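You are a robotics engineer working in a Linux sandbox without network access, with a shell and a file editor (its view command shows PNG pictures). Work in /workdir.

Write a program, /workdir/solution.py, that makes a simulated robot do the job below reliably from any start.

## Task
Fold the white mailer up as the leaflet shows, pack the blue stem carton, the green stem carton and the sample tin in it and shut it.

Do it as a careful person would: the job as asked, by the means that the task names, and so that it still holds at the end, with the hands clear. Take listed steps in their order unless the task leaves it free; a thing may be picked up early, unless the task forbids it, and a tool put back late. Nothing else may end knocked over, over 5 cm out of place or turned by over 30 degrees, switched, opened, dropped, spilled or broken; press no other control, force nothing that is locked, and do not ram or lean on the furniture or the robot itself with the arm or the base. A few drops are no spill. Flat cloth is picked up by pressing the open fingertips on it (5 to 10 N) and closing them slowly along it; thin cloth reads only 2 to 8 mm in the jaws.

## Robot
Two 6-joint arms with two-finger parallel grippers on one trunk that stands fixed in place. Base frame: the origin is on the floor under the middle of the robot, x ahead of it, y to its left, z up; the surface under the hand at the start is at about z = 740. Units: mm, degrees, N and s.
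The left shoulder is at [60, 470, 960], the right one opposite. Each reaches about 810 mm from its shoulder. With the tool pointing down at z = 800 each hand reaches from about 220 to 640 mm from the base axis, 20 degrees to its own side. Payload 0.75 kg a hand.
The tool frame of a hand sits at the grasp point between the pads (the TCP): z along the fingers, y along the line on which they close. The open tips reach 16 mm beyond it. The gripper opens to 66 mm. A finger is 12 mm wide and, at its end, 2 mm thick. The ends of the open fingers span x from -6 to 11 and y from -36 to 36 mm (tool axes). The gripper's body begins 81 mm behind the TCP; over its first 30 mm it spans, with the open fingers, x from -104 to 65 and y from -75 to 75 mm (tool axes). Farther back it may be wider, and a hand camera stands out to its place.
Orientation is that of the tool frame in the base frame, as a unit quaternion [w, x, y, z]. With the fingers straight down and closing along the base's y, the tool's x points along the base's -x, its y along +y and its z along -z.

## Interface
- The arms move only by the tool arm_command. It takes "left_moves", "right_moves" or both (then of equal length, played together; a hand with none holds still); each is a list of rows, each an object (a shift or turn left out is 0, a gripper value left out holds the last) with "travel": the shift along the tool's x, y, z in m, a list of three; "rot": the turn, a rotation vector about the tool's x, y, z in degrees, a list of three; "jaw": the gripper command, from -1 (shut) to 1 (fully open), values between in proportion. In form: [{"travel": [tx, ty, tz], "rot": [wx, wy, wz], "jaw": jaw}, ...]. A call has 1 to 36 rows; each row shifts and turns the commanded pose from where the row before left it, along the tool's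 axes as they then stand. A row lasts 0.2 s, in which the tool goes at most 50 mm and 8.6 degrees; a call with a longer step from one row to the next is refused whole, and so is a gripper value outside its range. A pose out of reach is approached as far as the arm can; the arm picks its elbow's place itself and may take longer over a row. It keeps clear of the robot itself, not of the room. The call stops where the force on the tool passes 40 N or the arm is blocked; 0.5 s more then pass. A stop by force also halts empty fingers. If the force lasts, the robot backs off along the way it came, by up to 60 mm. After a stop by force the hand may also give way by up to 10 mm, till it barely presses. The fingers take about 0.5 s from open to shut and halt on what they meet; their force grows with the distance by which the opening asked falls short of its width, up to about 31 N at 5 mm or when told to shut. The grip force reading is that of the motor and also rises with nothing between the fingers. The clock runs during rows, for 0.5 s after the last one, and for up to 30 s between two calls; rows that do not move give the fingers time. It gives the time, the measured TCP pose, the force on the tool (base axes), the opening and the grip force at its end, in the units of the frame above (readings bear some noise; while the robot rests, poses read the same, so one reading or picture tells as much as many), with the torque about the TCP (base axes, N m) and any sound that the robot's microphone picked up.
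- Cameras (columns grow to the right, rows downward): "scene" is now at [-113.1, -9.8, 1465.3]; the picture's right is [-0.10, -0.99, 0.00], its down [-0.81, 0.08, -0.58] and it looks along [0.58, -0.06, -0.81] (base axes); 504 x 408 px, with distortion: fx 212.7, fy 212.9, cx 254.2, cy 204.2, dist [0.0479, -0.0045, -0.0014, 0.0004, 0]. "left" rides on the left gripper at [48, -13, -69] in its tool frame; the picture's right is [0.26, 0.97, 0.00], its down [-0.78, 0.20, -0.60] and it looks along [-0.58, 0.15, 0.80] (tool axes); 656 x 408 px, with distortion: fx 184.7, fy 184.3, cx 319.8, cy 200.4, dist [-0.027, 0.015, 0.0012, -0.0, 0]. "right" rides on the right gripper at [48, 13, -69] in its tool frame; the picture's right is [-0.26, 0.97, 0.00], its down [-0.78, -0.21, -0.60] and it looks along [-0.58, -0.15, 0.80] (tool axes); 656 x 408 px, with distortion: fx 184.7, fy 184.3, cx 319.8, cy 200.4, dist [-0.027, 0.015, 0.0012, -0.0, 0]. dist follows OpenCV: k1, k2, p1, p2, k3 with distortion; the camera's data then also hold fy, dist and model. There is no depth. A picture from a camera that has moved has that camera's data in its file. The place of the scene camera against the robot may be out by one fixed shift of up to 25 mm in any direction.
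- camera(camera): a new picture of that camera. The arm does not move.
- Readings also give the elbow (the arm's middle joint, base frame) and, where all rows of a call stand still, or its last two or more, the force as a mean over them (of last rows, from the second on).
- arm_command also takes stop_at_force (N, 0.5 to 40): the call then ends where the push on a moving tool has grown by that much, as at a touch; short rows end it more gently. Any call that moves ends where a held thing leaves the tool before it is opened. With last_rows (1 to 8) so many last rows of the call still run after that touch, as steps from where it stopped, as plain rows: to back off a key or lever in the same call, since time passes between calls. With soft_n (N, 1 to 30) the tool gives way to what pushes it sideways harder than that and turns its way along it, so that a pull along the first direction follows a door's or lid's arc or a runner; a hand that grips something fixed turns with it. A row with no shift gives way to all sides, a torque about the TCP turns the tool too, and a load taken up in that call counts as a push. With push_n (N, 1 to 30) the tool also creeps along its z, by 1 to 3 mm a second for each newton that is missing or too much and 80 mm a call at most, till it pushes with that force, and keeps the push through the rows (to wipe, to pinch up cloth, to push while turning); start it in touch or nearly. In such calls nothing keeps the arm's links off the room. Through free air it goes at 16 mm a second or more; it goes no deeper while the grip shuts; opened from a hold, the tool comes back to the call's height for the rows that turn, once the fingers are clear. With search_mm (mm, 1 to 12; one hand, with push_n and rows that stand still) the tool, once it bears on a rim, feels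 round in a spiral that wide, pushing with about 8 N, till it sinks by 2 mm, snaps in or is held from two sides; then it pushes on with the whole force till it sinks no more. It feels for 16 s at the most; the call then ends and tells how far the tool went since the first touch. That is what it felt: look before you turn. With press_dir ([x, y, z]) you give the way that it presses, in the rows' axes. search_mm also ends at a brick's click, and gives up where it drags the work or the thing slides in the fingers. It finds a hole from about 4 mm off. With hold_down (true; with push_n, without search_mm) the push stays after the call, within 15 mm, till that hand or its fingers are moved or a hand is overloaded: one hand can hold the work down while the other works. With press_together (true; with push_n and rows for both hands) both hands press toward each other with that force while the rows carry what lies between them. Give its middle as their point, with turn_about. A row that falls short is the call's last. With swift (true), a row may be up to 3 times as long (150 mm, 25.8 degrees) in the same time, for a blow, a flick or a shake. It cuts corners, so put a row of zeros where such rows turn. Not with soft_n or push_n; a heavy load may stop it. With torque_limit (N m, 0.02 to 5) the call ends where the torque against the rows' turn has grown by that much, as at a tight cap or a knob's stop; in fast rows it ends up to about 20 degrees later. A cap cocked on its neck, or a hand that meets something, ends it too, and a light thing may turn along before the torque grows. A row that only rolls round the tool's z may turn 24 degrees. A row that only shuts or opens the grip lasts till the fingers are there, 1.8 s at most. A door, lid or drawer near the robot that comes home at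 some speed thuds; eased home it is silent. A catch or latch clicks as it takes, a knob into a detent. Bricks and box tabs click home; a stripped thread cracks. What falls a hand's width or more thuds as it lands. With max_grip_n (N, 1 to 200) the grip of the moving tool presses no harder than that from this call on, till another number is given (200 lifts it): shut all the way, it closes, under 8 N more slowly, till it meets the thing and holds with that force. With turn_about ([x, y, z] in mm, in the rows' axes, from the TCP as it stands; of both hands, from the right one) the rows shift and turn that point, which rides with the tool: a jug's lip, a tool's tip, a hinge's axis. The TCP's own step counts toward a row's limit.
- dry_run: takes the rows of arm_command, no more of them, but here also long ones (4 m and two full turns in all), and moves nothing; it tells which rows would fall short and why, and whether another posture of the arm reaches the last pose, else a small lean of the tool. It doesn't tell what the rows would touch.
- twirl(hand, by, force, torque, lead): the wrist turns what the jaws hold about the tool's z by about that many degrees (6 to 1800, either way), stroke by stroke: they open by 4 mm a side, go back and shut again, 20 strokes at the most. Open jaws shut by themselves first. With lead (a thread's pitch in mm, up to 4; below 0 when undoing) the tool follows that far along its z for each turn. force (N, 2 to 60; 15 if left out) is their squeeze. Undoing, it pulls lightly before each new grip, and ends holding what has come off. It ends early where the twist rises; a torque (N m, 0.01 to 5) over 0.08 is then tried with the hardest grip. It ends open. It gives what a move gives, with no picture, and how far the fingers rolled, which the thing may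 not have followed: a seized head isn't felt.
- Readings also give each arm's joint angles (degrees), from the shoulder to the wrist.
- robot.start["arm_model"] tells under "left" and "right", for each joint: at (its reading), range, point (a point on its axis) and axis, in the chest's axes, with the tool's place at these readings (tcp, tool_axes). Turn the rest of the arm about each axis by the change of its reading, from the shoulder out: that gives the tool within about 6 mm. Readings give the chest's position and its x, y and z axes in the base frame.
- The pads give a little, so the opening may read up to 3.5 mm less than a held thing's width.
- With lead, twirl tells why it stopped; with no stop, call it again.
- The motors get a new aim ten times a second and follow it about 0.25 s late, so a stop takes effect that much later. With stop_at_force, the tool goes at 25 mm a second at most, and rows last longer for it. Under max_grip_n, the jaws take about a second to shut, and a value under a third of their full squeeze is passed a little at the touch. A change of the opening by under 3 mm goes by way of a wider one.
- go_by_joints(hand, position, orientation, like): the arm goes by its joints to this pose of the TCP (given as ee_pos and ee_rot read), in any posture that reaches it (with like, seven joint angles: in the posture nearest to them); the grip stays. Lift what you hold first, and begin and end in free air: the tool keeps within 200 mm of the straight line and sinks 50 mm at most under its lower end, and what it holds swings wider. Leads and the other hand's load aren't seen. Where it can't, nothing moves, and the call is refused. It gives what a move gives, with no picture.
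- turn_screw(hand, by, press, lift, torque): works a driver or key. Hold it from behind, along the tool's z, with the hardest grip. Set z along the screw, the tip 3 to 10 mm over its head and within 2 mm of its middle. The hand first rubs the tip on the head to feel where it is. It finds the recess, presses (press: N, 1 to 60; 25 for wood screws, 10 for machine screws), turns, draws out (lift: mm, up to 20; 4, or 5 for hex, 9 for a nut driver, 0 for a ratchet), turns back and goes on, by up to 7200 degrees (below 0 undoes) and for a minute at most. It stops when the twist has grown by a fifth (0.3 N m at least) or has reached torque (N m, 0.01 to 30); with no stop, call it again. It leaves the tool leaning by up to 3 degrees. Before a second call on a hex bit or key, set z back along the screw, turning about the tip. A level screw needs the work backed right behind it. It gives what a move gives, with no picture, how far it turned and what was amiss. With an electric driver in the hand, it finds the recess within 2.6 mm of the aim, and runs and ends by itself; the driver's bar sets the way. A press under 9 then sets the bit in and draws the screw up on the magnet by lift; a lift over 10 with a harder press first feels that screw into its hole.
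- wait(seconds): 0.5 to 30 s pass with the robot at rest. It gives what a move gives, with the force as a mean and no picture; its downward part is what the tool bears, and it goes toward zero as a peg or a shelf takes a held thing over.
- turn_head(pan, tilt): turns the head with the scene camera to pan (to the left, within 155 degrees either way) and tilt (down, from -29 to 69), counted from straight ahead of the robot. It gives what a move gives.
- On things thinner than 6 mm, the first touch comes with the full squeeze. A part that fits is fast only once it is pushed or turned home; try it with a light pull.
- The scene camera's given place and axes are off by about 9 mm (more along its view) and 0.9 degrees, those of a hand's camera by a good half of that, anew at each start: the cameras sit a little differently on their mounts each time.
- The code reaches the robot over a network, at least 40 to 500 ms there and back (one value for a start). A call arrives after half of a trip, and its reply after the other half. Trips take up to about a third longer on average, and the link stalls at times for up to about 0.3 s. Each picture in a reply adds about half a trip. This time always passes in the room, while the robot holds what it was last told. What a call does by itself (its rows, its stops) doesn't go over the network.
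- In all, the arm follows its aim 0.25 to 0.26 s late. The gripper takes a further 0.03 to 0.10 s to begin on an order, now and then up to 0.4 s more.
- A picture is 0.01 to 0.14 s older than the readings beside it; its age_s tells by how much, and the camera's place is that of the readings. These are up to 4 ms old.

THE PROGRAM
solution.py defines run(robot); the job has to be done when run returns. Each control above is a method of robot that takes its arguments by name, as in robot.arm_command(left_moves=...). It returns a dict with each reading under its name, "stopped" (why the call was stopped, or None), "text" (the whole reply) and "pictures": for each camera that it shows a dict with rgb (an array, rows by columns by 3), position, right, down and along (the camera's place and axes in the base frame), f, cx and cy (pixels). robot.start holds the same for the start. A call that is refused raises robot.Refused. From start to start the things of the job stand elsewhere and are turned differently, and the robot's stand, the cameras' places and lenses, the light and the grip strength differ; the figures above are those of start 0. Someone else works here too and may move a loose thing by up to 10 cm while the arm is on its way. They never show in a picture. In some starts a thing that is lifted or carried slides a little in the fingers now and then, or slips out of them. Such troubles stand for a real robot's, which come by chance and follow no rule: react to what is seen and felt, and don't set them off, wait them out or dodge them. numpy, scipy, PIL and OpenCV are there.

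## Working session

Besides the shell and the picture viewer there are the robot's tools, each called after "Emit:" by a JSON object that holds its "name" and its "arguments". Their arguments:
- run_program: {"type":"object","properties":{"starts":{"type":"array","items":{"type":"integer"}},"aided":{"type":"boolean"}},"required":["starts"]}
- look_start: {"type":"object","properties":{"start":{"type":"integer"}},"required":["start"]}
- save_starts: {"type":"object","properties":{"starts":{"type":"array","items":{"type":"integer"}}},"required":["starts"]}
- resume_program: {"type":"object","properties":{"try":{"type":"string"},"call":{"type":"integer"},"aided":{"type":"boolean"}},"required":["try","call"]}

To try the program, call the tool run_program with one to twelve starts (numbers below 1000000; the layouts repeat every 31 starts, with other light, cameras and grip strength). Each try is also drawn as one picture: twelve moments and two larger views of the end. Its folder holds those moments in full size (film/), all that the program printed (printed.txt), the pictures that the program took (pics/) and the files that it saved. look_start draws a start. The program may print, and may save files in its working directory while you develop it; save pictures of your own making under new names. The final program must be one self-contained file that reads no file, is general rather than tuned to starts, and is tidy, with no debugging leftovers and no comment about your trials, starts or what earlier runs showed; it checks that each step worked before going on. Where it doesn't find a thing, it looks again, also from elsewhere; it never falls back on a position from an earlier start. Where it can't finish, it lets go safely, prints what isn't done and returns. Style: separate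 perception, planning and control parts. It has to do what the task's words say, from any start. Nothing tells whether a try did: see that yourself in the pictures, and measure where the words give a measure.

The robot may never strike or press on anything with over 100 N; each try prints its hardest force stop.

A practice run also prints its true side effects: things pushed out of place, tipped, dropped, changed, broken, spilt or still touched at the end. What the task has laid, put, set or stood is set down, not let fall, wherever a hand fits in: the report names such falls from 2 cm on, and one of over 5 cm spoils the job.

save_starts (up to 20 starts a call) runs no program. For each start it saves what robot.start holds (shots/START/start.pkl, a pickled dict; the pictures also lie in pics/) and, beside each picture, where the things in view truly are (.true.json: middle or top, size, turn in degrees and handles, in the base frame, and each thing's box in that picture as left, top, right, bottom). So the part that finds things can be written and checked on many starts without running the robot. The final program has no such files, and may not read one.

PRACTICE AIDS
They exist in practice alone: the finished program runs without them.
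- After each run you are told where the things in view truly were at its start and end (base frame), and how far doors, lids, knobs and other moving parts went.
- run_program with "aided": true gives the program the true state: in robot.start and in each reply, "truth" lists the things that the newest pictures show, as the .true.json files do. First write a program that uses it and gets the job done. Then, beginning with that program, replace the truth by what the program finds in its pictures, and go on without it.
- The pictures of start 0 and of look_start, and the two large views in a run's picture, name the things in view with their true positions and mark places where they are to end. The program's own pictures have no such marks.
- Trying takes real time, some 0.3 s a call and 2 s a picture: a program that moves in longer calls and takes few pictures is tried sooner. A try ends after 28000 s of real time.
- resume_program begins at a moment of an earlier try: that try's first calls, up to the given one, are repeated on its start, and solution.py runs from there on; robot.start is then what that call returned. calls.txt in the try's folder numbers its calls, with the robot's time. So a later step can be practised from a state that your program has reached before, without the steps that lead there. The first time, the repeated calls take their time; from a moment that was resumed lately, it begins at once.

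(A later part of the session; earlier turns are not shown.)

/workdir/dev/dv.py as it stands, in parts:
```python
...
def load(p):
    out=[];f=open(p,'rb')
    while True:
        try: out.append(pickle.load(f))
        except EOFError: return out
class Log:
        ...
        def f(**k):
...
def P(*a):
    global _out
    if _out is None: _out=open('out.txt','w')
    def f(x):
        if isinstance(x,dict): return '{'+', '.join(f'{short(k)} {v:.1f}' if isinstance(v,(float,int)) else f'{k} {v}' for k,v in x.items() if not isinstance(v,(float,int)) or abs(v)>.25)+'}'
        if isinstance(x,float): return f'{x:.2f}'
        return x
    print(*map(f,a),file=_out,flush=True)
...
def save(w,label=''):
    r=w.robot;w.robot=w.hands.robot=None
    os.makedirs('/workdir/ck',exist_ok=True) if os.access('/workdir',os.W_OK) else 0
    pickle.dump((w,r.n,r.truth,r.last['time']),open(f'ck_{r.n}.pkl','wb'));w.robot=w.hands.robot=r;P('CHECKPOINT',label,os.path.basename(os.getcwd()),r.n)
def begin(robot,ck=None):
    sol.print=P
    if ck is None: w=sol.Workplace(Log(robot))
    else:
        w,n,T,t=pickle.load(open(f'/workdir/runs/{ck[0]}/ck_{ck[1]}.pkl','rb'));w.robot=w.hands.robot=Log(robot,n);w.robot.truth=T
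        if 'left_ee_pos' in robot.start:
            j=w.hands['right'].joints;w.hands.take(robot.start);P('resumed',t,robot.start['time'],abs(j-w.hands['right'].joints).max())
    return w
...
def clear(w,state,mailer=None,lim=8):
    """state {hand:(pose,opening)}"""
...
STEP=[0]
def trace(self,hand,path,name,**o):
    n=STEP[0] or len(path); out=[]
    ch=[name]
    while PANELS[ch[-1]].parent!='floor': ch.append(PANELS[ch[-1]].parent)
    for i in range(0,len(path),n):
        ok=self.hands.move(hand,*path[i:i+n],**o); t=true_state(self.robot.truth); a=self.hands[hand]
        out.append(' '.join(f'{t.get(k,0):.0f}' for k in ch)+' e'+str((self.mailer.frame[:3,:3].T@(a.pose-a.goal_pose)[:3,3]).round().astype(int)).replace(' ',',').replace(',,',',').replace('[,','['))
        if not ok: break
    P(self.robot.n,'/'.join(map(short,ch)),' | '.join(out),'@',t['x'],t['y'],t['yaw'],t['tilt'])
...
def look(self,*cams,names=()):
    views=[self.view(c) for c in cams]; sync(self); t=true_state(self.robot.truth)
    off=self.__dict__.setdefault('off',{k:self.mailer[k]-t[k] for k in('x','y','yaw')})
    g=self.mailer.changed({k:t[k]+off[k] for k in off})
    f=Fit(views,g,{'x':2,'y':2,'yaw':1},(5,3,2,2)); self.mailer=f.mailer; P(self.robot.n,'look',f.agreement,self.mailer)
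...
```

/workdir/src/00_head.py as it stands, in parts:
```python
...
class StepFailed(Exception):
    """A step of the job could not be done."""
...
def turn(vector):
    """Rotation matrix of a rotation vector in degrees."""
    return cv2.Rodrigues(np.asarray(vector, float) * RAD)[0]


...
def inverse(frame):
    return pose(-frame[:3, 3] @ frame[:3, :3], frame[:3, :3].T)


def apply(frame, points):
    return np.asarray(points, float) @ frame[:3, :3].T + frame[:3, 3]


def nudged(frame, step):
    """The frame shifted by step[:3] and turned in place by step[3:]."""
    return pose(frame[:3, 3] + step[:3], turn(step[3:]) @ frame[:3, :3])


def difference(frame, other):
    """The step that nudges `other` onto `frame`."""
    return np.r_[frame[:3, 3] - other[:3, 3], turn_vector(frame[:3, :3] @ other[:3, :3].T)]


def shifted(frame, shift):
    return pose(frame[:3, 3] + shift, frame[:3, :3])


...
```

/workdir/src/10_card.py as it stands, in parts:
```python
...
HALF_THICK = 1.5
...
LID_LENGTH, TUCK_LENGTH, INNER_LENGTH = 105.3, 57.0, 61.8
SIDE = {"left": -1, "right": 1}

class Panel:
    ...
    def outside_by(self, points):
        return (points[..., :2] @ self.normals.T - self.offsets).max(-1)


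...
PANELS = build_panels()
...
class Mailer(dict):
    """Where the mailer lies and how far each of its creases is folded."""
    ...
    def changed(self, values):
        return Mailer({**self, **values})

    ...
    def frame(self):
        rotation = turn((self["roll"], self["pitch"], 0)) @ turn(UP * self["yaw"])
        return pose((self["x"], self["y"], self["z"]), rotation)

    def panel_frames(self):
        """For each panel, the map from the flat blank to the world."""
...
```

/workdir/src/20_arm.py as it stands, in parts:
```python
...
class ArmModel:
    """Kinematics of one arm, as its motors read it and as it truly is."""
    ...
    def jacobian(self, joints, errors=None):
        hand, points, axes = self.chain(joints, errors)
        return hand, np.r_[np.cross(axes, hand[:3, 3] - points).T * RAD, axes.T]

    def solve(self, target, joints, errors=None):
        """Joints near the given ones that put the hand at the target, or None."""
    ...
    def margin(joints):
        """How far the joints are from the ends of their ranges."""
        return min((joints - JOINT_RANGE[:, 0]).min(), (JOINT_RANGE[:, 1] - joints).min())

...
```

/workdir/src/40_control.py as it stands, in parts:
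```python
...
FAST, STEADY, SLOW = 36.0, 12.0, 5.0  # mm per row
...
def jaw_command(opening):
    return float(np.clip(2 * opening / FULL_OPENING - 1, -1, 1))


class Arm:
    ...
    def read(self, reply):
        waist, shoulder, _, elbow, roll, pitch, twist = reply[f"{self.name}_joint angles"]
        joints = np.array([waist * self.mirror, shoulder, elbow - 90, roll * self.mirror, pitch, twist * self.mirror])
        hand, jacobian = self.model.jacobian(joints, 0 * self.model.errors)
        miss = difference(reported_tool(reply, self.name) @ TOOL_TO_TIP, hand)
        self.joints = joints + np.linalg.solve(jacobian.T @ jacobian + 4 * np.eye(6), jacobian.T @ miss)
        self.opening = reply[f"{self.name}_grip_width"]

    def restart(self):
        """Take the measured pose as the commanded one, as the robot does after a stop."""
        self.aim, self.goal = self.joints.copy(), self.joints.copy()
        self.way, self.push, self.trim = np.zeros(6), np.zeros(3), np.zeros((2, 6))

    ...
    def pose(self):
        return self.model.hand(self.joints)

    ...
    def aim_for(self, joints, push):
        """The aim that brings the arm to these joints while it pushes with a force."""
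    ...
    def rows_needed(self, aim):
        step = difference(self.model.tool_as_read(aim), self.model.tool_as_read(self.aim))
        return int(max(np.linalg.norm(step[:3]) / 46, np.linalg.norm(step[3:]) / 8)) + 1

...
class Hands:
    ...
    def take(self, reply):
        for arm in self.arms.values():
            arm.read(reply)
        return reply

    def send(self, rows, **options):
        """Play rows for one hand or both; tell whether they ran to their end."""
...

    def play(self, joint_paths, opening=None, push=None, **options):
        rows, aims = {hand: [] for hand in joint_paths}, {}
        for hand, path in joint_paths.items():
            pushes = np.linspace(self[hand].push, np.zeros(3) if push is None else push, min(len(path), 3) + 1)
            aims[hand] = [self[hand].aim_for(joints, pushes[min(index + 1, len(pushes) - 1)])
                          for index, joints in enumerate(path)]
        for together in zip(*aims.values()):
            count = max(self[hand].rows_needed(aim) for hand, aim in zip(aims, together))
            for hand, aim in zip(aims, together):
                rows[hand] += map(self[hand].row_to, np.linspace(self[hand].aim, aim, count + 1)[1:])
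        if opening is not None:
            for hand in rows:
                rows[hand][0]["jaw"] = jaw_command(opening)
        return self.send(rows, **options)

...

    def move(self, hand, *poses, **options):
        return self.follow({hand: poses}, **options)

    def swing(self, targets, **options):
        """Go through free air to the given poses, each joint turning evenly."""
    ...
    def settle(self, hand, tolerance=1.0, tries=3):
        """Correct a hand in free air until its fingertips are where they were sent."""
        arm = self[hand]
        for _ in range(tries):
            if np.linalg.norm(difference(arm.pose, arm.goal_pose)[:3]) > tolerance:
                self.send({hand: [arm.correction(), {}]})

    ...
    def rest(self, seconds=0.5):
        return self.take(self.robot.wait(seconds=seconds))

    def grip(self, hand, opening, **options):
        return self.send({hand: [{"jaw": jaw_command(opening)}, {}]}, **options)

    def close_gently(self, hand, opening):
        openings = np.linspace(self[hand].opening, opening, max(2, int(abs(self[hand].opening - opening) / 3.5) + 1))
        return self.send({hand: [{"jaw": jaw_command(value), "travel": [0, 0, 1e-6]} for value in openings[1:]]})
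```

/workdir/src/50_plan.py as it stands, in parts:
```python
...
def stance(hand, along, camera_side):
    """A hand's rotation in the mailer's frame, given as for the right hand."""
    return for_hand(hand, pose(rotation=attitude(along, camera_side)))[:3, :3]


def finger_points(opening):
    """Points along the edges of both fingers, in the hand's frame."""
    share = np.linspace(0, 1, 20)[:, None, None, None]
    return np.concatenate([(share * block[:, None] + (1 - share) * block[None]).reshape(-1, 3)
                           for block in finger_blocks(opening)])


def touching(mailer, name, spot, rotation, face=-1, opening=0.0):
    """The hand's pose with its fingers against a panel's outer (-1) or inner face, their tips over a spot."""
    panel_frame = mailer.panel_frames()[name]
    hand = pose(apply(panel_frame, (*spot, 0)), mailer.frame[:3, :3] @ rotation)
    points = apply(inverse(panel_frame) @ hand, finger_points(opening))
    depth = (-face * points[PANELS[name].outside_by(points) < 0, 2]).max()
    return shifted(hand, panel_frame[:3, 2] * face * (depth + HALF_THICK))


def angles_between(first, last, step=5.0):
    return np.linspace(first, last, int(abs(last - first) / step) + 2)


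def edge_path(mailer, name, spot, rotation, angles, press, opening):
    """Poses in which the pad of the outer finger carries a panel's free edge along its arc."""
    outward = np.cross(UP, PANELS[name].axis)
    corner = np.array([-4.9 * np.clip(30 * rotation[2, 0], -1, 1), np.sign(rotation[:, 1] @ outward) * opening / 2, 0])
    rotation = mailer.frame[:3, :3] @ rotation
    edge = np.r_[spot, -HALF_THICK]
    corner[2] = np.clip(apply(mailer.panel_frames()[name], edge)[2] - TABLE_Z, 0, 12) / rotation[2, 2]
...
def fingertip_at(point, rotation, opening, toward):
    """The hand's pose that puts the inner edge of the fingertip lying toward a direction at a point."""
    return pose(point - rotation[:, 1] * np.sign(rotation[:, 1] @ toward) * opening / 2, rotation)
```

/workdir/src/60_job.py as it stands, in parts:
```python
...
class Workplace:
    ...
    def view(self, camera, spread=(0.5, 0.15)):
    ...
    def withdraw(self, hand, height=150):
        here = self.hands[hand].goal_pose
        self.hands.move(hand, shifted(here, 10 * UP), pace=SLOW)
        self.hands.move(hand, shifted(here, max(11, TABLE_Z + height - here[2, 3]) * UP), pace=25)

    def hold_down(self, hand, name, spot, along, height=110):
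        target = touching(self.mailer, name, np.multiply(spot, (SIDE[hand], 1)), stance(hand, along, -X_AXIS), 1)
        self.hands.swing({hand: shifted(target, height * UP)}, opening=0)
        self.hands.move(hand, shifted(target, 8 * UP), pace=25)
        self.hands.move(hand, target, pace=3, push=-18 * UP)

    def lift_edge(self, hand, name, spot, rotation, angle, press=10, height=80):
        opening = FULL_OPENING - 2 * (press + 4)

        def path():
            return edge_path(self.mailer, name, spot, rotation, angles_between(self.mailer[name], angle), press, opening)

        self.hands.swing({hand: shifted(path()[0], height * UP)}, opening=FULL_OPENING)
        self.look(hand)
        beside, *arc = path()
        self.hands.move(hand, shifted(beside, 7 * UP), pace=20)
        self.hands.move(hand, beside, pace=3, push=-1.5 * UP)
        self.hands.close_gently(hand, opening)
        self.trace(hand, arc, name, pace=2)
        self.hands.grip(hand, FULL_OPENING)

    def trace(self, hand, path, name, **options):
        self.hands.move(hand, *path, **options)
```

```bash
cd /workdir && cat > dev/force.py <<'E'
"""force.py RUN hand a b names: force from the joints' deflection"""
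import sys; sys.path.insert(0,'/workdir/dev')
from dv import *
L=load(glob.glob(f'/workdir/runs/{sys.argv[1]}*/log.pkl')[0]); h=sys.argv[2]; a,b=int(sys.argv[3]),int(sys.argv[4])
v=[k for n,k,r in L if n=='note' and k['name'] in('view','state')]
cur=v[0]; last=None
for n,k,r in L:
    if n=='note' and k['name'] in('view','state'): cur=k
    if n!='note' and 'left_ee_pos' in r: last=r
    if n=='note' and k['name']=='servo' and a<=k['n']<=b:
        m=cur['arms'][h][0]; B=inverse(Mailer(cur['mailer']).frame); g,aim,way,j,push,op=k['d'][h][:6]
        T,J=m.jacobian(j); tau=(j-g)*JOINT_STIFFNESS; A=J[:3].T/RAD/1000
        F=np.linalg.lstsq(A,tau,rcond=None)[0]
        print(k['n'],(B@T)[:3,3].round(),'dq',(j-g).round(1),'F',(B[:3,:3]@(F-push)).round(1),'res',(tau-A@F).round(1)[:5],*[k['truth'].get(q) for q in sys.argv[5:]])
E
python3 dev/force.py 031 right 98 125 front "right front ear" tilt | sed 's/  */ /g'; python3 dev/force.py 026 right 99 120 front | sed 's/  */ /g'; python3 dev/force.py 028 right 99 106 "right front ear" | sed 's/  */ /g'
```

```text
98 [108. -85. 7.] dq [-0.1 -0.7 0.3 0.4 0.3 -0.7] F [ 7.1 -3.9 13. ] res [ 0. -0.2 0.5 0.4 -0.8] 0.0 0.0 0
99 [115. -84. 4.] dq [-0.7 -0.5 0.7 -0.1 0.8 -0.6] F [12.9 -1. 12. ] res [-0.1 -0.1 0.2 0.8 -0.3] -0.0 -0.0 0
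100 [105. -85. 30.] dq [-0.5 -0.1 0.6 -0.8 1. 0.6] F [ 9.6 -1. 5. ] res [-0. 0. -0.1 0.1 0.1] 0.0 32.2 0
101 [ 98. -85. 34.] dq [-0.1 -0.2 -0.3 -0.2 1.1 0.3] F [ 2.1 -0.3 4. ] res [-0.1 0.4 -0.9 -0. 1.5] 0.0 10.2 0
102 [ 96. -83. 43.] dq [-0. 0. -0.3 -0.1 0.4 0.3] F [-1.7 1.1 -0.4] res [-0.1 0.3 -0.6 -0.1 1. ] 0.0 10.2 0
103 [ 96. -84. 69.] dq [ 0. 0.1 -0.2 -0. 0.1 0.2] F [-1.8 1. -1.3] res [-0. 0.2 -0.4 -0.1 0.6] 0.0 10.2 0
105 [ 95. -85. 69.] dq [ 0. 0. -0.3 -0.1 0.2 0.2] F [-1.8 0.8 -0.6] res [-0. 0.2 -0.4 -0.1 0.7] 0.0 10.2 0
106 [119. -98. 33.] dq [-0.1 -0.5 -0.2 -0.8 -0.3 0.4] F [1.1 0.7 4.5] res [ 0.2 -0.4 -0.2 -0.9 -1.1] 0.0 10.2 0
107 [119. -99. 32.] dq [-0. -0.3 -0.3 -0.7 -0.2 0.6] F [-0.4 1. 2.2] res [ 0.1 -0.3 -0.2 -0.8 -0.7] 0.0 10.2 0
108 [119. -99. 30.] dq [ 0. 0.1 -0.3 -0.4 -0.2 0.4] F [-3.6 1.7 -2.7] res [-0.1 -0.1 -0.2 -0.6 -0.2] 0.0 10.2 0
109 [ 100. -100. 29.] dq [-0.4 0.3 -0. -0.8 0.3 0.2] F [ 0.9 1.9 -3. ] res [-0.5 0.5 -0.2 -0.8 1.2] 0.0 12.0 0
110 [ 80. -99. 28.] dq [-0.4 0.4 -0. -0.7 0.3 0.3] F [ 0.7 2.6 -3.7] res [-0.6 0.6 -0.2 -0.8 1.3] 0.0 22.1 0
111 [ 70. -98. 28.] dq [-0.6 0.4 -0. -0.9 0.3 0.4] F [ 1.1 3.4 -3.9] res [-0.6 0.6 -0.3 -1. 1.4] 0.7 27.6 0
112 [ 68. -98. 29.] dq [-0.4 0.5 0.2 -0.5 -0.1 0.2] F [ 1.9 2.5 -4.3] res [-0.4 0.4 -0.1 -0.5 1. ] 2.6 29.3 0
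113 [ 64. -98. 29.] dq [-0.6 0.3 0.4 -0.8 -0.3 0.5] F [ 7.3 1.6 -1. ] res [-0.3 0.3 -0.2 -0.6 0.7] 4.6 33.5 0
114 [ 59. -98. 27.] dq [-0.7 0.7 0.6 -0.2 -0. 0.1] F [ 6.6 2.1 -4.2] res [-0.5 0.6 -0. -0.1 1.6] 6.4 30.8 0
115 [ 56. -97. 27.] dq [-0.9 0.5 0.9 -0.2 -0. 0.1] F [13. 0.8 -0. ] res [-0.4 0.5 0. 0.1 1.5] 8.8 31.5 0
117 [ 56. -96. 33.] dq [-0.3 0.9 0.5 -0.3 -0.3 -0.2] F [ 2. 1.3 -8.4] res [-0.4 0.5 -0. 0.2 1.2] 11.5 32.1 2
118 [ 56. -92. 41.] dq [ 0.1 0.8 0.7 -0.9 -0.5 0.4] F [ 2.2 -2.1 -7.1] res [-0. 0.1 0. 0.2 0.2] 13.8 32.5 4
119 [ 56. -87. 46.] dq [ 0.4 1.2 0.8 -1.6 0.1 0.8] F [ 0.3 -4.4 -9.6] res [-0.3 0.4 -0.2 0. 0.9] 18.3 32.6 5
120 [ 55. -77. 51.] dq [ 0.6 1. 0.6 -2.4 0.3 1.7] F [-1.5 -5.1 -8.6] res [-0.2 0.4 -0.6 -0.7 0.9] 28.8 34.6 6
121 [ 54. -62. 55.] dq [ 0.5 1.1 0.3 -2. 0.5 1.2] F [-3. -3.6 -9. ] res [-0.3 0.8 -0.9 -0.6 1.4] 53.1 37.0 4
122 [ 54. -56. 56.] dq [ 0.4 0.7 0.6 -1.8 0.1 1. ] F [ 0.7 -4.6 -5.5] res [-0. 0.1 -0.2 -0.3 0.1] 64.2 37.3 4
123 [ 54. -54. 56.] dq [ 0.3 0.8 0.4 -1.7 0.2 0.9] F [ 0.3 -3.1 -6.5] res [-0.2 0.4 -0.5 -0.3 0.8] 66.9 37.1 3
125 [ 52. -89. 47.] dq [-0.2 -0.1 0.2 -0.6 -0.2 0.2] F [4.1 0.1 1.4] res [ 0. -0.1 -0.1 -0.3 -0.2] 38.8 35.1 0
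99 [ 32. -95. 3.] dq [ 0.7 -0.4 0.5 0.9 0.6 -1.2] F [ 4.9 -8.8 8.7] res [-0. -0.1 0.3 0.1 -0.4] -0.0
100 [ 32. -96. 6.] dq [ 0.9 0.1 0.4 0.3 0.4 -0.5] F [ 0.5 -7.9 0.6] res [ 0.1 -0.1 0.2 -0.4 -0.3] 3.2
101 [ 32. -95. 8.] dq [ 0.9 0.2 0.4 0.2 0.6 -0.1] F [ 0.4 -8.5 0.2] res [ 0.1 0. -0. -0.6 0. ] 4.7
102 [ 32. -86. 15.] dq [-0. -0.4 0.1 0.3 0.7 -0.8] F [ 4.8 -2.4 6.5] res [-0.1 0.1 -0.2 0.3 0.4] 0.6
103 [ 31. -87. 44.] dq [ 0. -0.5 0.1 -0.2 0.1 0.3] F [ 3.7 -2.4 5.6] res [ 0. -0.1 0.2 -0.2 -0.4] 0.6
105 [ 30. -85. 10.] dq [-0.1 -0.2 0. 0.3 0.3 -0.6] F [ 2.4 -0.8 3.2] res [-0.1 0. -0.1 0.3 0.1] 0.6
106 [ 29. -85. 5.] dq [-0.1 -0.5 -0. 0.5 0.5 -0.9] F [ 4.3 -1.8 8.3] res [-0.1 0. -0.1 0.4 0.2] 0.6
107 [ 26. -96. 2.] dq [ 1.1 -0.3 0.2 0.8 0.7 -1. ] F [ 0.4 -10.4 6.8] res [ 0. 0. -0.1 -0.2 0.2] 0.7
108 [ 27. -96. 6.] dq [ 1.2 0. 0.1 0.9 0.6 -0.6] F [-2.2 -9.3 0.9] res [ 0. 0.1 -0.2 -0.2 0.4] 4.4
109 [ 27. -96. 7.] dq [ 1.2 0. 0.3 0.8 0.7 -0.6] F [ -0.9 -10.6 1.9] res [ 0.1 0.1 -0.2 -0.4 0.3] 5.4
110 [ 29. -84. 10.] dq [-0. -0.1 -0.2 0.8 0.8 -0.8] F [ 0.7 -0.2 1.8] res [-0.1 0.2 -0.7 0.6 1.1] 0.4
111 [ 35. -84. 42.] dq [-0.1 -0.3 0.2 -0. -0.1 0. ] F [ 2.8 -0.9 2.9] res [-0.1 -0.3 0.6 0.1 -0.8] 0.4
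113 [ 32. -83. 10.] dq [-0. -0.3 -0. 0.1 -0.3 -0.3] F [ 0.3 -0.1 2.6] res [-0.1 -0.2 0.4 0.1 -0.5] 0.4
114 [ 33. -84. 3.] dq [-0. -0.3 -0. 0.2 0.1 -0.3] F [ 1.4 -0.6 4.9] res [-0.1 -0. 0.1 0.2 -0.1] 0.4
115 [ 32. -93. 1.] dq [ 0.8 -0.2 0.2 0.8 0.4 -0.4] F [ 0.3 -7.4 4.8] res [ 0.1 0. 0. -0.4 0. ] 0.0
116 [ 32. -93. 7.] dq [ 0.9 0.1 -0. 0.8 0.6 -0.2] F [-1.8 -6.8 0.3] res [ 0.2 0.3 -0.5 -0.5 0.8] 5.4
117 [ 32. -93. 7.] dq [ 1. -0. 0.3 0.9 0.5 -0.4] F [-0.1 -8.9 2.1] res [ 0.2 0. -0. -0.6 0.1] 5.6
118 [ 33. -94. 6.] dq [ 1.1 -0.1 0.5 0.9 0.4 -0.4] F [ 1. -10.2 2.6] res [ 0.2 -0.1 0.3 -0.7 -0.4] 0.9
119 [ 33. -85. 42.] dq [ 0.2 -0.4 0.2 0.2 -0.2 -0.4] F [ 1.8 -2.6 3.7] res [-0. -0.3 0.6 -0. -0.9] 0.9
99 [107. -89. 7.] dq [-0.1 -0.6 0.1 -0. 0.5 -0.3] F [ 5.1 -2.1 10.2] res [-0. -0. 0.1 0.1 -0.1] 0.0
100 [111. -89. 4.] dq [-0.4 -0.3 0.3 -0.7 0.7 0.4] F [ 6.8 -0.4 7.2] res [-0. 0.1 -0.1 -0.1 0.2] -0.0
101 [111. -89. 8.] dq [-0.3 0.2 0.2 -0.8 0.6 0.7] F [ 3.9 1.1 -0.2] res [-0.1 0.2 -0.4 -0.1 0.6] 5.1
102 [109. -89. 15.] dq [-0.5 0.2 0.2 -0.2 0.5 -0.3] F [ 4.6 1.5 -0.6] res [-0.2 0.2 -0.3 0.4 0.6] 12.6
103 [108. -89. 21.] dq [-0.6 0.2 0.3 -0.2 0.7 -0.3] F [6.1 1.7 0.2] res [-0.3 0.2 -0.3 0.6 0.7] 20.3
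104 [105. -89. 28.] dq [-0.6 -0.1 0.6 -0.2 0.6 -0.2] F [9.9 0.2 4.4] res [-0.2 -0.1 0.3 0.8 -0.3] 28.9
105 [102. -89. 33.] dq [-0.6 -0.2 0.4 -0.2 0.9 -0.2] F [9.4 0.2 5.8] res [-0.3 0.1 -0.1 0.7 0.3] 34.7
106 [ 96. -89. 36.] dq [-0.1 -0.3 -0.3 -0.3 0.9 -0. ] F [ 1.8 -0.4 4.4] res [-0.1 0.3 -0.7 -0.2 1.1] 11.5
```

```bash
cd /workdir && python3 - <<'E'
s=open('src/40_control.py').read()
i=s.index('    def play('); j=s.index('    def move(')
s=s[:i]+'''    def play(self, joint_paths, pushes=None, opening=None, **options):
        rows = {hand: [] for hand in joint_paths}
        for index, together in enumerate(zip(*joint_paths.values())):
            push = np.zeros(3) if pushes is None else pushes[index]
            aims = {hand: self[hand].aim_for(joints, push) for hand, joints in zip(rows, together)}
            count = max(self[hand].rows_needed(aim) for hand, aim in aims.items())
            for hand, aim in aims.items():
                rows[hand] += map(self[hand].row_to, np.linspace(self[hand].aim, aim, count + 1)[1:])
        if opening is not None:
            for hand in rows:
                rows[hand][0]["jaw"] = jaw_command(opening)
        return self.send(rows, **options)

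    def follow(self, paths, pace=STEADY, push=(0, 0, 0), **options):
        """Lead the hands through their lists of poses, pushing with one force or with one for each pose."""
        joint_paths = {hand: [self[hand].goal] for hand in paths}
        waypoints = list(zip(*paths.values()))
        pushes = [self[next(iter(paths))].push]
        for targets, force in zip(waypoints, np.broadcast_to(push, (len(waypoints), 3))):
            starts = [self[hand].model.hand(joint_paths[hand][-1]) for hand in paths]
            steps = [difference(target, start) for target, start in zip(targets, starts)]
            count = int(max(max(np.linalg.norm(step[:3]) / pace, np.linalg.norm(step[3:]) / 4.5) for step in steps)) + 1
            pushes += [pushes[-1] + (force - pushes[-1]) * min(1, index / min(count, 3)) for index in range(1, count + 1)]
            for hand, start, step in zip(paths, starts, steps):
                for index in range(1, count + 1):
                    joints = self[hand].model.solve(nudged(start, step * index / count), joint_paths[hand][-1])
                    if joints is None or ArmModel.margin(joints) < -1:
                        raise StepFailed(f"the {hand} hand cannot reach that far")
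                    joint_paths[hand].append(joints)
        return self.play({hand: path[1:] for hand, path in joint_paths.items()}, pushes[1:], **options)

'''+s[j:]
open('src/40_control.py','w').write(s)
s=open('src/50_plan.py').read()
i=s.index('def touching('); j=s.index('def angles_between')
s=s[:i]+'''def touching(mailer, name, spot, rotation, face=-1, opening=0.0):
    """The hand's pose with the shut fingers, or one open one, against a panel's outer (-1) or inner face."""
    panel_frame = mailer.panel_frames()[name]
    rotation, normal = mailer.frame[:3, :3] @ rotation, panel_frame[:3, 2] * face
    hand = fingertip_at(apply(panel_frame, (*spot, 0)), rotation, opening, normal)
    points = finger_points(opening)
    points = apply(inverse(panel_frame) @ hand, points[points[:, 1] * (rotation[:, 1] @ normal) * opening >= 0])
    depth = (-face * points[PANELS[name].outside_by(points) < 0, 2]).max()
    return shifted(hand, normal * (depth + HALF_THICK))


def folding_force(mailer, crease, name, spot):
    """The force at a spot of a panel that bends a crease on."""
    frames, hinge = mailer.panel_frames(), PANELS[crease]
    way = np.cross(frames[crease][:3, :3] @ hinge.axis, apply(frames[name], (*spot, 0)) - apply(frames[crease], hinge.pivot))
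    return way / (way @ way) * CREASE_STRENGTH * np.ptp(hinge.outline @ hinge.axis[:2])


'''+s[j:]
open('src/50_plan.py','w').write(s)
s=open('src/10_card.py').read()
s=s.replace('SIDE = {','CREASE_STRENGTH = 1.8  # N mm of torque for each mm of a crease\nSIDE = {')
open('src/10_card.py','w').write(s)
s=open('src/60_job.py').read()
s=s.replace("def hold_down(self, hand, name, spot, along, height=110):","def hold_down(self, hand, name, spot, along, camera_side=-X_AXIS, height=110):").replace("stance(hand, along, -X_AXIS), 1)","stance(hand, along, camera_side), 1)").replace("press=10,","press=13,")
s=s.replace("    def lift_edge(","""    def brace(self, hand, force):
        self.hands.move(hand, self.hands[hand].goal_pose, push=self.mailer.frame[:3, :3] @ force - 18 * UP)

    def lift_edge(""")
open('src/60_job.py','w').write(s)
s=open('dev/dv.py').read()
s=s.replace("ok=self.hands.move(hand,*path[i:i+n],**o);","ok=self.hands.move(hand,*path[i:i+n],push=pu[i:i+n],**o);").replace("    ch=[name]\n","    ch=[name]; pu=np.broadcast_to(o.pop('push',(0,0,0)),(len(path),3))\n").replace("for k in ch)+' e'","for k in ch)+(f' T{t[\"tilt\"]}' if t['tilt'] else '')+' e'")
open('dev/dv.py','w').write(s)
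E
cat > solution.py <<'E'
import sys; sys.path.insert(0,'/workdir/dev')
from dv import *
def run(robot):
    w=begin(robot,('024_start14',89)); H=w.hands
    for wall,s in (('back',1),('front',-1)):
        ear=f'right {wall} ear'
        w.hold_down('left','floor',(0,s*22),(-.8,s*.55,-1))
        w.brace('left',(4,0,0))
        STEP[0]=0
        R=stance('right',(-.25,0,-1),(0,-1,0))
        P(clear(w,{'right':(edge_path(w.mailer,ear,(135,s*80),R,[55],13,32)[0],32)}))
        w.lift_edge('right',ear,(135.1,s*80),R,55)
        w.withdraw('right',70); w.look('right'); save(w)
        M=w.mailer; B=M.frame; op=66
        R=stance('right',(-1.45,0,-1),(0,-1,0))
        def at(p): return B@fingertip_at(np.multiply(p,(1,s,1)),R,op,-UP)
        H.swing({'right':at((145,92,40))},opening=op); H.move('right',at((142,92,3.5))); H.settle('right',1.5)
        STEP[0]=1
        w.trace('right',[at(p) for p in ((120,92,3.5),(92,108,3.5))],ear,pace=4,push=2*UP)
        def arc(A,x=70): return [touching(M.changed({wall:a}),wall,(x,s*110),turn((s*max(0,a-20)/2,0,0))@R,opening=op) for a in A]
        def force(A): return [folding_force(M.changed({wall:a}),wall,wall,(70,s*105)) for a in A]
        w.trace('right',arc([7],84)+arc([12],77)+arc([17],70),ear,pace=3,push=force([7,12,17])-4*B[:3,0])
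        P(clear(w,{'right':(arc([95])[0],op),'left':(H['left'].pose,0)},M.changed({wall:95,ear:30})))
        STEP[0]=3; A=angles_between(20,95)
        w.trace('right',arc(A),ear,pace=3,push=force(A))
        H.rest(4); w.view('right')
        STEP[0]=0
        w.trace('right',arc(angles_between(95,45)),ear,pace=6)
        g=H['right'].goal_pose; H.move('right',shifted(g,-90*g[:3,2])); w.look('right','scene')
        w.withdraw('left',110)
        save(w)
E
```

```text
(no output)
```

Emit:
{"name": "resume_program", "arguments": {"try": "024_start14", "call": 89, "aided": true}}

```text
start 14: the program ran to its end; ended at 325 s after 80 calls; force stops 1, the hardest at 40 N; side effects: none; picture: runs/032_start14/film.png
truly, at the start (base frame, mm): white mailer middle [390.0, -103.0, 741.0], turned -97.0 degrees; blue stem carton middle [433.0, 169.0, 749.0], turned 9.0 degrees; white mailer inside top [394.0, -104.0, 743.0], turned -97.0 degrees; green stem carton middle [411.0, -459.0, 749.0], turned -29.0 degrees; sample tin middle [474.0, -349.0, 748.0], turned -98.0 degrees; white mailer right inner wall middle [365.0, -291.0, 741.0], turned to 0.0 degrees (shut 90.0, open 0.0); white mailer right wall top middle [370.0, -257.0, 741.0], turned to 0.0 degrees (shut 90.0, open 0.0); white mailer right outer wall middle [374.0, -222.0, 741.0], turned to -0.0 degrees (shut 90.0, open 0.0); white mailer right front ear middle [292.0, -200.0, 741.0], turned to -0.0 degrees (shut 90.0, open 0.0); white mailer right back ear middle [459.0, -222.0, 741.0], turned to 0.0 degrees (shut 90.0, open 0.0); white mailer left front ear middle [321.0, 16.0, 741.0], turned to -0.0 degrees (shut 90.0, open 0.0); white mailer right lid wing middle [545.0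, -225.0, 741.0], turned to 0.0 degrees (shut 90.0, open 0.0); white mailer left outer wall middle [405.0, 16.0, 741.0], turned to -0.0 degrees (shut 90.0, open 0.0); white mailer left wall top middle [410.0, 50.0, 741.0], turned to 0.0 degrees (shut 90.0, open 0.0); white mailer front wall middle [305.0, -92.0, 741.0], turned to 0.0 degrees (shut 90.0, open 0.0); white mailer back wall middle [475.0, -114.0, 741.0], turned to -0.0 degrees (shut 90.0, open 0.0)
truly, at the end (base frame, mm): white mailer middle [391.0, -11.0, 741.0], turned -90.0 degrees; blue stem carton middle [558.0, 166.0, 749.0], turned 0.0 degrees; white mailer inside top [395.0, -11.0, 743.0], turned -90.0 degrees; green stem carton middle [411.0, -459.0, 749.0], turned -29.0 degrees; white mailer right front ear middle [306.0, -119.0, 742.0], turned to 0.0 degrees (shut 90.0, open 0.0); white mailer right outer wall middle [390.0, -131.0, 742.0], turned to 0.1 degrees (shut 90.0, open 0.0); white mailer right wall top middle [390.0, -166.0, 742.0], turned to 0.2 degrees (shut 90.0, open 0.0); white mailer right inner wall middle [389.0, -200.0, 742.0], turned to -0.0 degrees (shut 90.0, open 0.0); white mailer front wall middle [306.0, -11.0, 742.0], turned to 0.2 degrees (shut 90.0, open 0.0); white mailer back wall middle [476.0, -12.0, 741.0], turned to -0.0 degrees (shut 90.0, open 0.0); white mailer left outer wall middle [392.0, 109.0, 742.0], turned to 0.2 degrees (shut 90.0, open 0.0); white mailer left front ear middle [307.0, 98.0, 742.0], turned to 0.2 degrees (shut 90.0, open 0.0); white mailer right back ear middle [474.0, -120.0, 742.0], turned to 0.3 degrees (shut 90.0, open 0.0); white mailer left back ear middle [476.0, 97.0, 742.0], turned to 0.2 degrees (shut 90.0, open 0.0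); white mailer left wall top middle [392.0, 144.0, 742.0], turned to 0.1 degrees (shut 90.0, open 0.0); white mailer lid middle [560.0, -12.0, 742.0], turned to 0.0 degrees (shut 90.0, open 0.0)
truly, parts that move: white mailer right inner wall turns from 90 (shut) to 0 (open) degrees: 0 at the start, 0 to 0 on the way, -0 at the end; white mailer right wall top turns from 90 (shut) to 0 (open) degrees: 0 at the start, 0 to 0.3 on the way, 0.2 at the end; white mailer right outer wall turns from 90 (shut) to 0 (open) degrees: -0 at the start, -0 to 0.1 on the way, 0.1 at the end; white mailer right front ear turns from 90 (shut) to 0 (open) degrees: -0 at the start, -0 to -0 on the way, 0 at the end; white mailer right back ear turns from 90 (shut) to 0 (open) degrees: 0 at the start, 0 to 0.3 on the way, 0.3 at the end; white mailer left front ear turns from 90 (shut) to 0 (open) degrees: -0 at the start, -0 to 0.2 on the way, 0.2 at the end; white mailer right lid wing turns from 90 (shut) to 0 (open) degrees: 0 at the start, 0 to 0.1 on the way, 0.1 at the end; white mailer left outer wall turns from 90 (shut) to 0 (open) degrees: -0 at the start, -0 to 0.2 on the way, 0.2 at the end
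```

```bash
cd /workdir && ./o
```

```text
== /workdir/runs/032_start14
resumed 190.90 191.00 0.06
  !! 92 left joint step [ 0.  3.  1. 45.  3. 45.] pitch 1

97 look 0.98 {x 391.9, y -10.9, z 741.5, yaw -91.0, Rtop 0.3}
STOP 100 stopped in row 7 (left hand): the force on the tool passed its limit at 40 N (the readings are 
101 Rbe/back 0 -0 e[-3,3,14] @ 391.00 -11.00 -90.00 0
105 look 0.99 {x 390.5, y -7.3, z 741.5, yaw -89.9, Rbe 0.3}
CHECKPOINT  032_start14 105
112 Rbe/back 0 -0 e[-1,1,6] | 0 -0 e[-3,3,9] @ 391.00 -11.00 -90.00 0
115 Rbe/back 0 -0 e[-9,2,17] | 0 -0 e[-10,,2,19] | 0 -0 e[-10,,1,20] @ 391.00 -11.00 -90.00 0
left joints [-52.  43.   5. -66.   1. -69.]; l.f--floor 2; l.f+-floor 2; l.rail-lid -11; l.rail-Lwing -8; r.f--back 0; r.f--Rbe -1; r.f--Rwing 0; r.r--Rbe 4; r.r--Rwing 1; r.rail-Rwing 3; r.mount-Rwing 0; l.cam-r.f+ 24
121 Rbe/back 0 -0 e[-7,2,24] | 0 -0 e[-6,0,21] | 0 -0 e[-7,-3,17] | 0 -0 e[-7,-5,14] | 0 -0 e[-6,-6,10] | 0 -0 e[-5,-7,7] @ 391.00 -11.00 -90.00 0
124 Rbe/back 0 -0 e[-2,2,12] @ 391.00 -11.00 -90.00 0
127 look 0.99 {x 390.7, y -7.5, z 741.5, yaw -89.8, Rbe 0.3}
  !! 129 left joint step [ 0.  3.  1. 50.  3. 50.] pitch 1
CHECKPOINT  032_start14 129

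137 look 0.99 {x 390.8, y -8.0, z 741.5, yaw -89.9, Rbe 0.3}
141 Rfe/front 0 0 e[-2,3,9] @ 391.00 -11.00 -90.00 0
145 look 0.99 {x 390.8, y -7.5, z 741.5, yaw -89.8, Rbe 0.3}
CHECKPOINT  032_start14 145
152 Rfe/front 0 0 e[-1,1,3] | 0 0 e[-1,2,3] @ 391.00 -11.00 -90.00 0
155 Rfe/front 0 0 e[-7,3,8] | 0 0 e[-7,4,11] | 0 0 e[-8,7,13] @ 391.00 -11.00 -90.00 0
r.f--front 0; r.f--Rfe -1; r.r--Rfe 7
161 Rfe/front 0 0 e[-6,10,18] | 0 0 e[-6,11,19] | 0 0 e[-3,11,9] | 0 0 e[-3,11,8] | 0 0 e[-2,11,8] | 0 0 e[-1,10,7] @ 391.00 -11.00 -90.00 0
164 Rfe/front 0 0 e[-2,3,9] @ 391.00 -11.00 -90.00 0
167 look 0.98 {x 390.6, y -7.5, z 741.5, yaw -89.9, Rbe 0.3}
CHECKPOINT  032_start14 169
15:46:59
```

```bash
cd /workdir && python3 - <<'E'
s=open('src/60_job.py').read()
i=s.index('    def lift_edge'); j=s.index('    def trace')
s=s[:i]+'''    def lift_edge(self, hand, name, spot, rotation, angle, press=12, height=80):
        def beside():
            return edge_path(self.mailer, name, spot, rotation, [self.mailer[name]], -3, FULL_OPENING)[0]

        self.hands.swing({hand: shifted(beside(), height * UP)}, opening=FULL_OPENING)
        self.look(hand)
        self.hands.move(hand, shifted(beside(), 8 * UP), pace=20)
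        self.hands.move(hand, beside(), pace=2.5, push=-2 * UP)
        opening = FULL_OPENING - 2 * (press + 3)
        self.hands.close_gently(hand, opening)
        angles = angles_between(self.mailer[name] + 5, angle)
        self.trace(hand, edge_path(self.mailer, name, spot, rotation, angles, press, opening), name, pace=2, push=UP)
        self.hands.grip(hand, FULL_OPENING)

'''+s[j:]
open('src/60_job.py','w').write(s)
s=open('src/40_control.py').read()
s=s.replace('''                for hand in rows:
                    self[hand].restart()
                return False
''','''                for arm in self.arms.values():
                    arm.restart()
                raise StepFailed("a hand met more force than it may")
''')
open('src/40_control.py','w').write(s)
s=open('solution.py').read()
s=s.replace("w.hold_down('left','floor',(0,s*22),(-.8,s*.55,-1))","w.hold_down('left','floor',(0,s*8),*(((-.45,.25,-1),(0,1,0)) if s>0 else ((-.75,-.1,-1),)))")
s=s.replace("        STEP[0]=0\n        R=stance('right',(-.25","        STEP[0]=3\n        R=stance('right',(-.16")
open('solution.py','w').write(s)
E
```

```text
(no output)
```

Emit:
{"name": "resume_program", "arguments": {"try": "024_start14", "call": 89, "aided": true}}

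```text
start 14: the program crashed; ended at 242 s after 26 calls; force stops 1, the hardest at 40 N; side effects: none; picture: runs/033_start14/film.png
truly, at the start (base frame, mm): white mailer middle [390.0, -103.0, 741.0], turned -97.0 degrees; blue stem carton middle [433.0, 169.0, 749.0], turned 9.0 degrees; white mailer inside top [394.0, -104.0, 743.0], turned -97.0 degrees; green stem carton middle [411.0, -459.0, 749.0], turned -29.0 degrees; sample tin middle [474.0, -349.0, 748.0], turned -98.0 degrees; white mailer right inner wall middle [365.0, -291.0, 741.0], turned to 0.0 degrees (shut 90.0, open 0.0); white mailer right wall top middle [370.0, -257.0, 741.0], turned to 0.0 degrees (shut 90.0, open 0.0); white mailer right outer wall middle [374.0, -222.0, 741.0], turned to -0.0 degrees (shut 90.0, open 0.0); white mailer right front ear middle [292.0, -200.0, 741.0], turned to -0.0 degrees (shut 90.0, open 0.0); white mailer right back ear middle [459.0, -222.0, 741.0], turned to 0.0 degrees (shut 90.0, open 0.0); white mailer left front ear middle [321.0, 16.0, 741.0], turned to -0.0 degrees (shut 90.0, open 0.0); white mailer right lid wing middle [545.0, -225.0, 741.0], turned to 0.0 degrees (shut 90.0, open 0.0); white mailer left outer wall middle [405.0, 16.0, 741.0], turned to -0.0 degrees (shut 90.0, open 0.0); white mailer left wall top middle [410.0, 50.0, 741.0], turned to 0.0 degrees (shut 90.0, open 0.0); white mailer front wall middle [305.0, -92.0, 741.0], turned to 0.0 degrees (shut 90.0, open 0.0); white mailer back wall middle [475.0, -114.0, 741.0], turned to -0.0 degrees (shut 90.0, open 0.0)
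truly, at the end (base frame, mm): white mailer middle [394.0, -7.0, 742.0], turned -76.0 degrees; blue stem carton middle [554.0, 185.0, 749.0], turned 1.0 degrees; white mailer inside top [398.0, -6.0, 743.0], turned -76.0 degrees; green stem carton middle [411.0, -459.0, 749.0], turned -29.0 degrees; sample tin middle [474.0, -349.0, 748.0], turned -98.0 degrees; white mailer right back ear middle [502.0, -92.0, 745.0], turned to 7.5 degrees (shut 90.0, open 0.0); white mailer back wall middle [477.0, 14.0, 741.0], turned to 0.0 degrees (shut 90.0, open 0.0); white mailer front wall middle [311.0, -27.0, 742.0], turned to 0.2 degrees (shut 90.0, open 0.0); white mailer right lid wing middle [583.0, -63.0, 742.0], turned to 0.1 degrees (shut 90.0, open 0.0); white mailer right outer wall middle [423.0, -123.0, 742.0], turned to 0.1 degrees (shut 90.0, open 0.0); white mailer right wall top middle [431.0, -157.0, 742.0], turned to 0.2 degrees (shut 90.0, open 0.0); white mailer right inner wall middle [439.0, -190.0, 742.0], turned to -0.0 degrees (shut 90.0, open 0.0); white mailer left outer wall middle [365.0, 110.0, 742.0], turned to 0.1 degrees (shut 90.0, open 0.0); white mailer left back ear middle [450.0, 119.0, 742.0], turned to 0.1 degrees (shut 90.0, open 0.0); white mailer left front ear middle [286.0, 79.0, 742.0], turned to 0.2 degrees (shut 90.0, open 0.0); white mailer right front ear middle [338.0, -133.0, 742.0], turned to 0.1 degrees (shut 90.0, open 0.0)
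truly, parts that move: white mailer right inner wall turns from 90 (shut) to 0 (open) degrees: 0 at the start, 0 to 0 on the way, -0 at the end; white mailer right wall top turns from 90 (shut) to 0 (open) degrees: 0 at the start, 0 to 0.3 on the way, 0.2 at the end; white mailer right outer wall turns from 90 (shut) to 0 (open) degrees: -0 at the start, -0 to 0.1 on the way, 0.1 at the end; white mailer right front ear turns from 90 (shut) to 0 (open) degrees: -0 at the start, -0 to 0.1 on the way, 0.1 at the end; white mailer right back ear turns from 90 (shut) to 0 (open) degrees: 0 at the start, 0 to 23 on the way, 7.5 at the end; white mailer left front ear turns from 90 (shut) to 0 (open) degrees: -0 at the start, -0 to 0.2 on the way, 0.2 at the end; white mailer right lid wing turns from 90 (shut) to 0 (open) degrees: 0 at the start, 0 to 0.1 on the way, 0.1 at the end; white mailer left outer wall turns from 90 (shut) to 0 (open) degrees: -0 at the start, -0 to 0.7 on the way, 0.1 at the end
Traceback (most recent call last):
  File "solution.py", line 22, in run
    w.trace('right',arc([7],84)+arc([12],77)+arc([17],70),ear,pace=3,push=force([7,12,17])-4*B[:3,0])
    ~~~~~~~^^^^^^^^^^^^^^^^^^^^^^^^^^^^^^^^^^^^^^^^^^^^^^^^^^^^^^^^^^^^^^^^^^^^^^^^^^^^^^^^^^^^^^^^^^
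  File "/workdir/dev/dv.py", line 130, in trace
    ok=self.hands.move(hand,*path[i:i+n],push=pu[i:i+n],**o); t=true_state(self.robot.truth); a=self.hands[hand]
  File "/workdir/src/40_control.py", line 156, in move
    return self.follow({hand: poses}, **options)
           ~~~~~~~~~~~^^^^^^^^^^^^^^^^^^^^^^^^^^
  File "/workdir/src/40_control.py", line 153, in follow
    return self.play({hand: path[1:] for hand, path in joint_paths.items()}, pushes[1:], **options)
           ~~~~~~~~~^^^^^^^^^^^^^^^^^^^^^^^^^^^^^^^^^^^^^^^^^^^^^^^^^^^^^^^^^^^^^^^^^^^^^^^^^^^^^^^
  File "/workdir/dev/dv.py", line 149, in play
    return _play(self,joint_paths,*a,**k)
  File "/workdir/src/40_control.py", line 135, in play
    return self.send(rows, **options)
           ~~~~~~~~~^^^^^^^^^^^^^^^^^
  File "/workdir/src/40_control.py", line 121, in send
    raise StepFailed("a hand met more force than it may")
sol.StepFailed: a hand met more force than it may
```

```bash
cd /workdir && ./o
```

```text
== /workdir/runs/033_start14
resumed 190.90 191.00 0.06

98 look 0.99 {x 391.8, y -10.1, z 741.5, yaw -91.0, Rtop 0.3}
105 Rbe/back 9 0 e[8,3,-2] | 23 0 e[8,4,0] | 7 0 e[-1,2,5] | 7 0 e[0,1,2] @ 393.00 -13.00 -90.00 0
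109 look 0.98 {x 393.3, y -9.7, z 741.5, yaw -89.2, Louter 0.4, Rbe 6.8}
CHECKPOINT  033_start14 109
114 Rbe/back 5 0 e[11,7,0] | 5 0 e[17,15,0] @ 395.00 -10.00 -77.00 0
STOP 115 stopped in row 2 (left hand): the force on the tool passed its limit at 40 N (the readings are 
15:50:34
```

```bash
cd /workdir && python3 dev/force.py 033 right 99 104 "right back ear" | sed 's/  */ /g'; cat >> dev/dv.py <<'E'
def main(f):
    def run(robot):
        try: f(robot)
        except Exception as e:
            import traceback; P('EXC',repr(e),[f'{os.path.basename(t.filename)}:{t.lineno}' for t in traceback.extract_tb(e.__traceback__)])
    return run
E
cat > solution.py <<'E'
import sys; sys.path.insert(0,'/workdir/dev')
from dv import *
@main
def run(robot):
    w=begin(robot,('024_start14',89)); H=w.hands
    for wall,s in (('back',1),('front',-1)):
        ear=f'right {wall} ear'
        w.hold_down('left','floor',(0,s*8),*(((-.45,.25,-1),(0,1,0)) if s>0 else ((-.75,-.1,-1),)))
        w.brace('left',(3,0,0))
        STEP[0]=0
        R=stance('right',(-.22,0,-1),(0,-1,0))
        for k in range(4):
            if w.mailer[ear]>9.5: break
            w.lift_edge('right',ear,(135.1,s*75),R,52,press=11 if w.mailer[ear]<2.5 else 6)
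            w.withdraw('right',70); w.look('right')
        save(w)
        M=w.mailer; B=M.frame; op=66
        R=stance('right',(-1.45,0,-1),(0,-1,0))
        def at(p): return B@fingertip_at(np.multiply(p,(1,s,1)),R,op,-UP)
        H.swing({'right':at((145,88,40))},opening=op); H.move('right',at((142,88,2.5))); H.settle('right',1.5)
        STEP[0]=1
        w.trace('right',[at(p) for p in ((120,88,2.5),(92,108,3.5))],ear,pace=4,push=[0*UP,2*UP])
        def arc(A,x=70): return [touching(M.changed({wall:a}),wall,(x,s*110),turn((s*max(0,a-20)/2,0,0))@R,opening=op) for a in A]
        def force(A): return [folding_force(M.changed({wall:a}),wall,wall,(70,s*105)) for a in A]
        w.trace('right',arc([7],84)+arc([12],77)+arc([17],70),ear,pace=3,push=force([7,12,17])-4*B[:3,0])
        P(clear(w,{'right':(arc([95])[0],op),'left':(H['left'].pose,0)},M.changed({wall:95,ear:30})))
        STEP[0]=3; A=angles_between(20,95)
        w.trace('right',arc(A),ear,pace=3,push=force(A))
        H.rest(4); w.view('right')
        STEP[0]=0
        w.trace('right',arc(angles_between(95,45)),ear,pace=6)
        g=H['right'].goal_pose; H.move('right',shifted(g,-90*g[:3,2])); w.look('right','scene')
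        w.withdraw('left',110)
        save(w)
E
```

```text
99 [106. 80. 11.] dq [ 0.1 -0.2 0.4 -0.1 -0.4 0.2] F [ 2. -2.7 1.7] res [ 0.1 -0.5 1. -0.1 -1.3] 0.0
100 [108. 78. 4.] dq [ 0. -0.2 0.4 -0. 0.4 -0.1] F [ 3.8 -4.6 5.8] res [ 0. -0.2 0.4 -0. -0.6] 0.0
101 [115. 80. 1.] dq [-0.7 -0. 0.4 -0.5 0.9 0.1] F [ 8. -2.2 4.7] res [-0.2 -0. 0. 0.5 -0. ] -0.0
102 [113. 83. 9.] dq [-0.7 0.1 0. -0.5 0.6 0.1] F [ 5.2 1.7 -1. ] res [-0.2 0.3 -0.5 0.5 0.6] 9.3
103 [110. 84. 21.] dq [-0.9 -0.1 0.1 -0.3 0.7 -0.1] F [7. 0.8 1.7] res [-0.3 0.2 -0.3 0.8 0.5] 23.0
104 [95. 83. 34.] dq [-0.1 -0.5 -0.1 0.1 0.1 -0.1] F [ 2.2 -1.3 3.9] res [-0. -0.1 0.3 0.1 -0.3] 6.8
```

Emit:
{"name": "resume_program", "arguments": {"try": "024_start14", "call": 89, "aided": true}}

```text
start 14: the program ran to its end; ended at 356 s after 91 calls; force stops 0; side effects: none; picture: runs/034_start14/film.png
truly, at the start (base frame, mm): white mailer middle [390.0, -103.0, 741.0], turned -97.0 degrees; blue stem carton middle [433.0, 169.0, 749.0], turned 9.0 degrees; white mailer inside top [394.0, -104.0, 743.0], turned -97.0 degrees; green stem carton middle [411.0, -459.0, 749.0], turned -29.0 degrees; sample tin middle [474.0, -349.0, 748.0], turned -98.0 degrees; white mailer right inner wall middle [365.0, -291.0, 741.0], turned to 0.0 degrees (shut 90.0, open 0.0); white mailer right wall top middle [370.0, -257.0, 741.0], turned to 0.0 degrees (shut 90.0, open 0.0); white mailer right outer wall middle [374.0, -222.0, 741.0], turned to -0.0 degrees (shut 90.0, open 0.0); white mailer right front ear middle [292.0, -200.0, 741.0], turned to -0.0 degrees (shut 90.0, open 0.0); white mailer right back ear middle [459.0, -222.0, 741.0], turned to 0.0 degrees (shut 90.0,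 open 0.0); white mailer left front ear middle [321.0, 16.0, 741.0], turned to -0.0 degrees (shut 90.0, open 0.0); white mailer right lid wing middle [545.0, -225.0, 741.0], turned to 0.0 degrees (shut 90.0, open 0.0); white mailer left outer wall middle [405.0, 16.0, 741.0], turned to -0.0 degrees (shut 90.0, open 0.0); white mailer left wall top middle [410.0, 50.0, 741.0], turned to 0.0 degrees (shut 90.0, open 0.0); white mailer front wall middle [305.0, -92.0, 741.0], turned to 0.0 degrees (shut 90.0, open 0.0); white mailer back wall middle [475.0, -114.0, 741.0], turned to -0.0 degrees (shut 90.0, open 0.0)
truly, at the end (base frame, mm): white mailer middle [394.0, -11.0, 742.0], turned -89.0 degrees; blue stem carton middle [558.0, 166.0, 749.0], turned 0.0 degrees; white mailer inside top [398.0, -11.0, 743.0], turned -89.0 degrees; green stem carton middle [411.0, -459.0, 749.0], turned -29.0 degrees; white mailer right front ear middle [329.0, -119.0, 770.0], turned to 18.7 degrees (shut 90.0, open 0.0); white mailer front wall middle [321.0, -12.0, 766.0], turned to 53.1 degrees (shut 90.0, open 0.0); white mailer right wall top middle [396.0, -165.0, 742.0], turned to 0.2 degrees (shut 90.0, open 0.0); white mailer right outer wall middle [396.0, -131.0, 741.0], turned to -0.0 degrees (shut 90.0, open 0.0); white mailer right inner wall middle [397.0, -200.0, 742.0], turned to -0.0 degrees (shut 90.0, open 0.0); white mailer back wall middle [480.0, -9.0, 741.0], turned to -0.0 degrees (shut 90.0, open 0.0); white mailer left front ear middle [321.0, 97.0, 766.0], turned to 0.2 degrees (shut 90.0, open 0.0); white mailer left outer wall middle [392.0, 109.0, 742.0], turned to 0.1 degrees (shut 90.0, open 0.0); white mailer right back ear middle [479.0,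 -107.0, 762.0], turned to 57.6 degrees (shut 90.0, open 0.0); white mailer left back ear middle [477.0, 99.0, 742.0], turned to 0.1 degrees (shut 90.0, open 0.0); white mailer left wall top middle [392.0, 144.0, 742.0], turned to 0.1 degrees (shut 90.0, open 0.0); white mailer lid middle [564.0, -8.0, 742.0], turned to 0.2 degrees (shut 90.0, open 0.0)
truly, parts that move: white mailer right inner wall turns from 90 (shut) to 0 (open) degrees: 0 at the start, 0 to 0 on the way, -0 at the end; white mailer right wall top turns from 90 (shut) to 0 (open) degrees: 0 at the start, 0 to 0.3 on the way, 0.2 at the end; white mailer right outer wall turns from 90 (shut) to 0 (open) degrees: -0 at the start, -0 to 0.1 on the way, -0 at the end; white mailer right front ear turns from 90 (shut) to 0 (open) degrees: -0 at the start, -0 to 43.8 on the way, 18.7 at the end; white mailer right back ear turns from 90 (shut) to 0 (open) degrees: 0 at the start, 0 to 144.4 on the way, 57.6 at the end; white mailer left front ear turns from 90 (shut) to 0 (open) degrees: -0 at the start, -0 to 0.2 on the way, 0.2 at the end; white mailer right lid wing turns from 90 (shut) to 0 (open) degrees: 0 at the start, 0 to 0 on the way, 0 at the end; white mailer left outer wall turns from 90 (shut) to 0 (open) degrees: -0 at the start, -0 to 0.5 on the way, 0.1 at the end
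```

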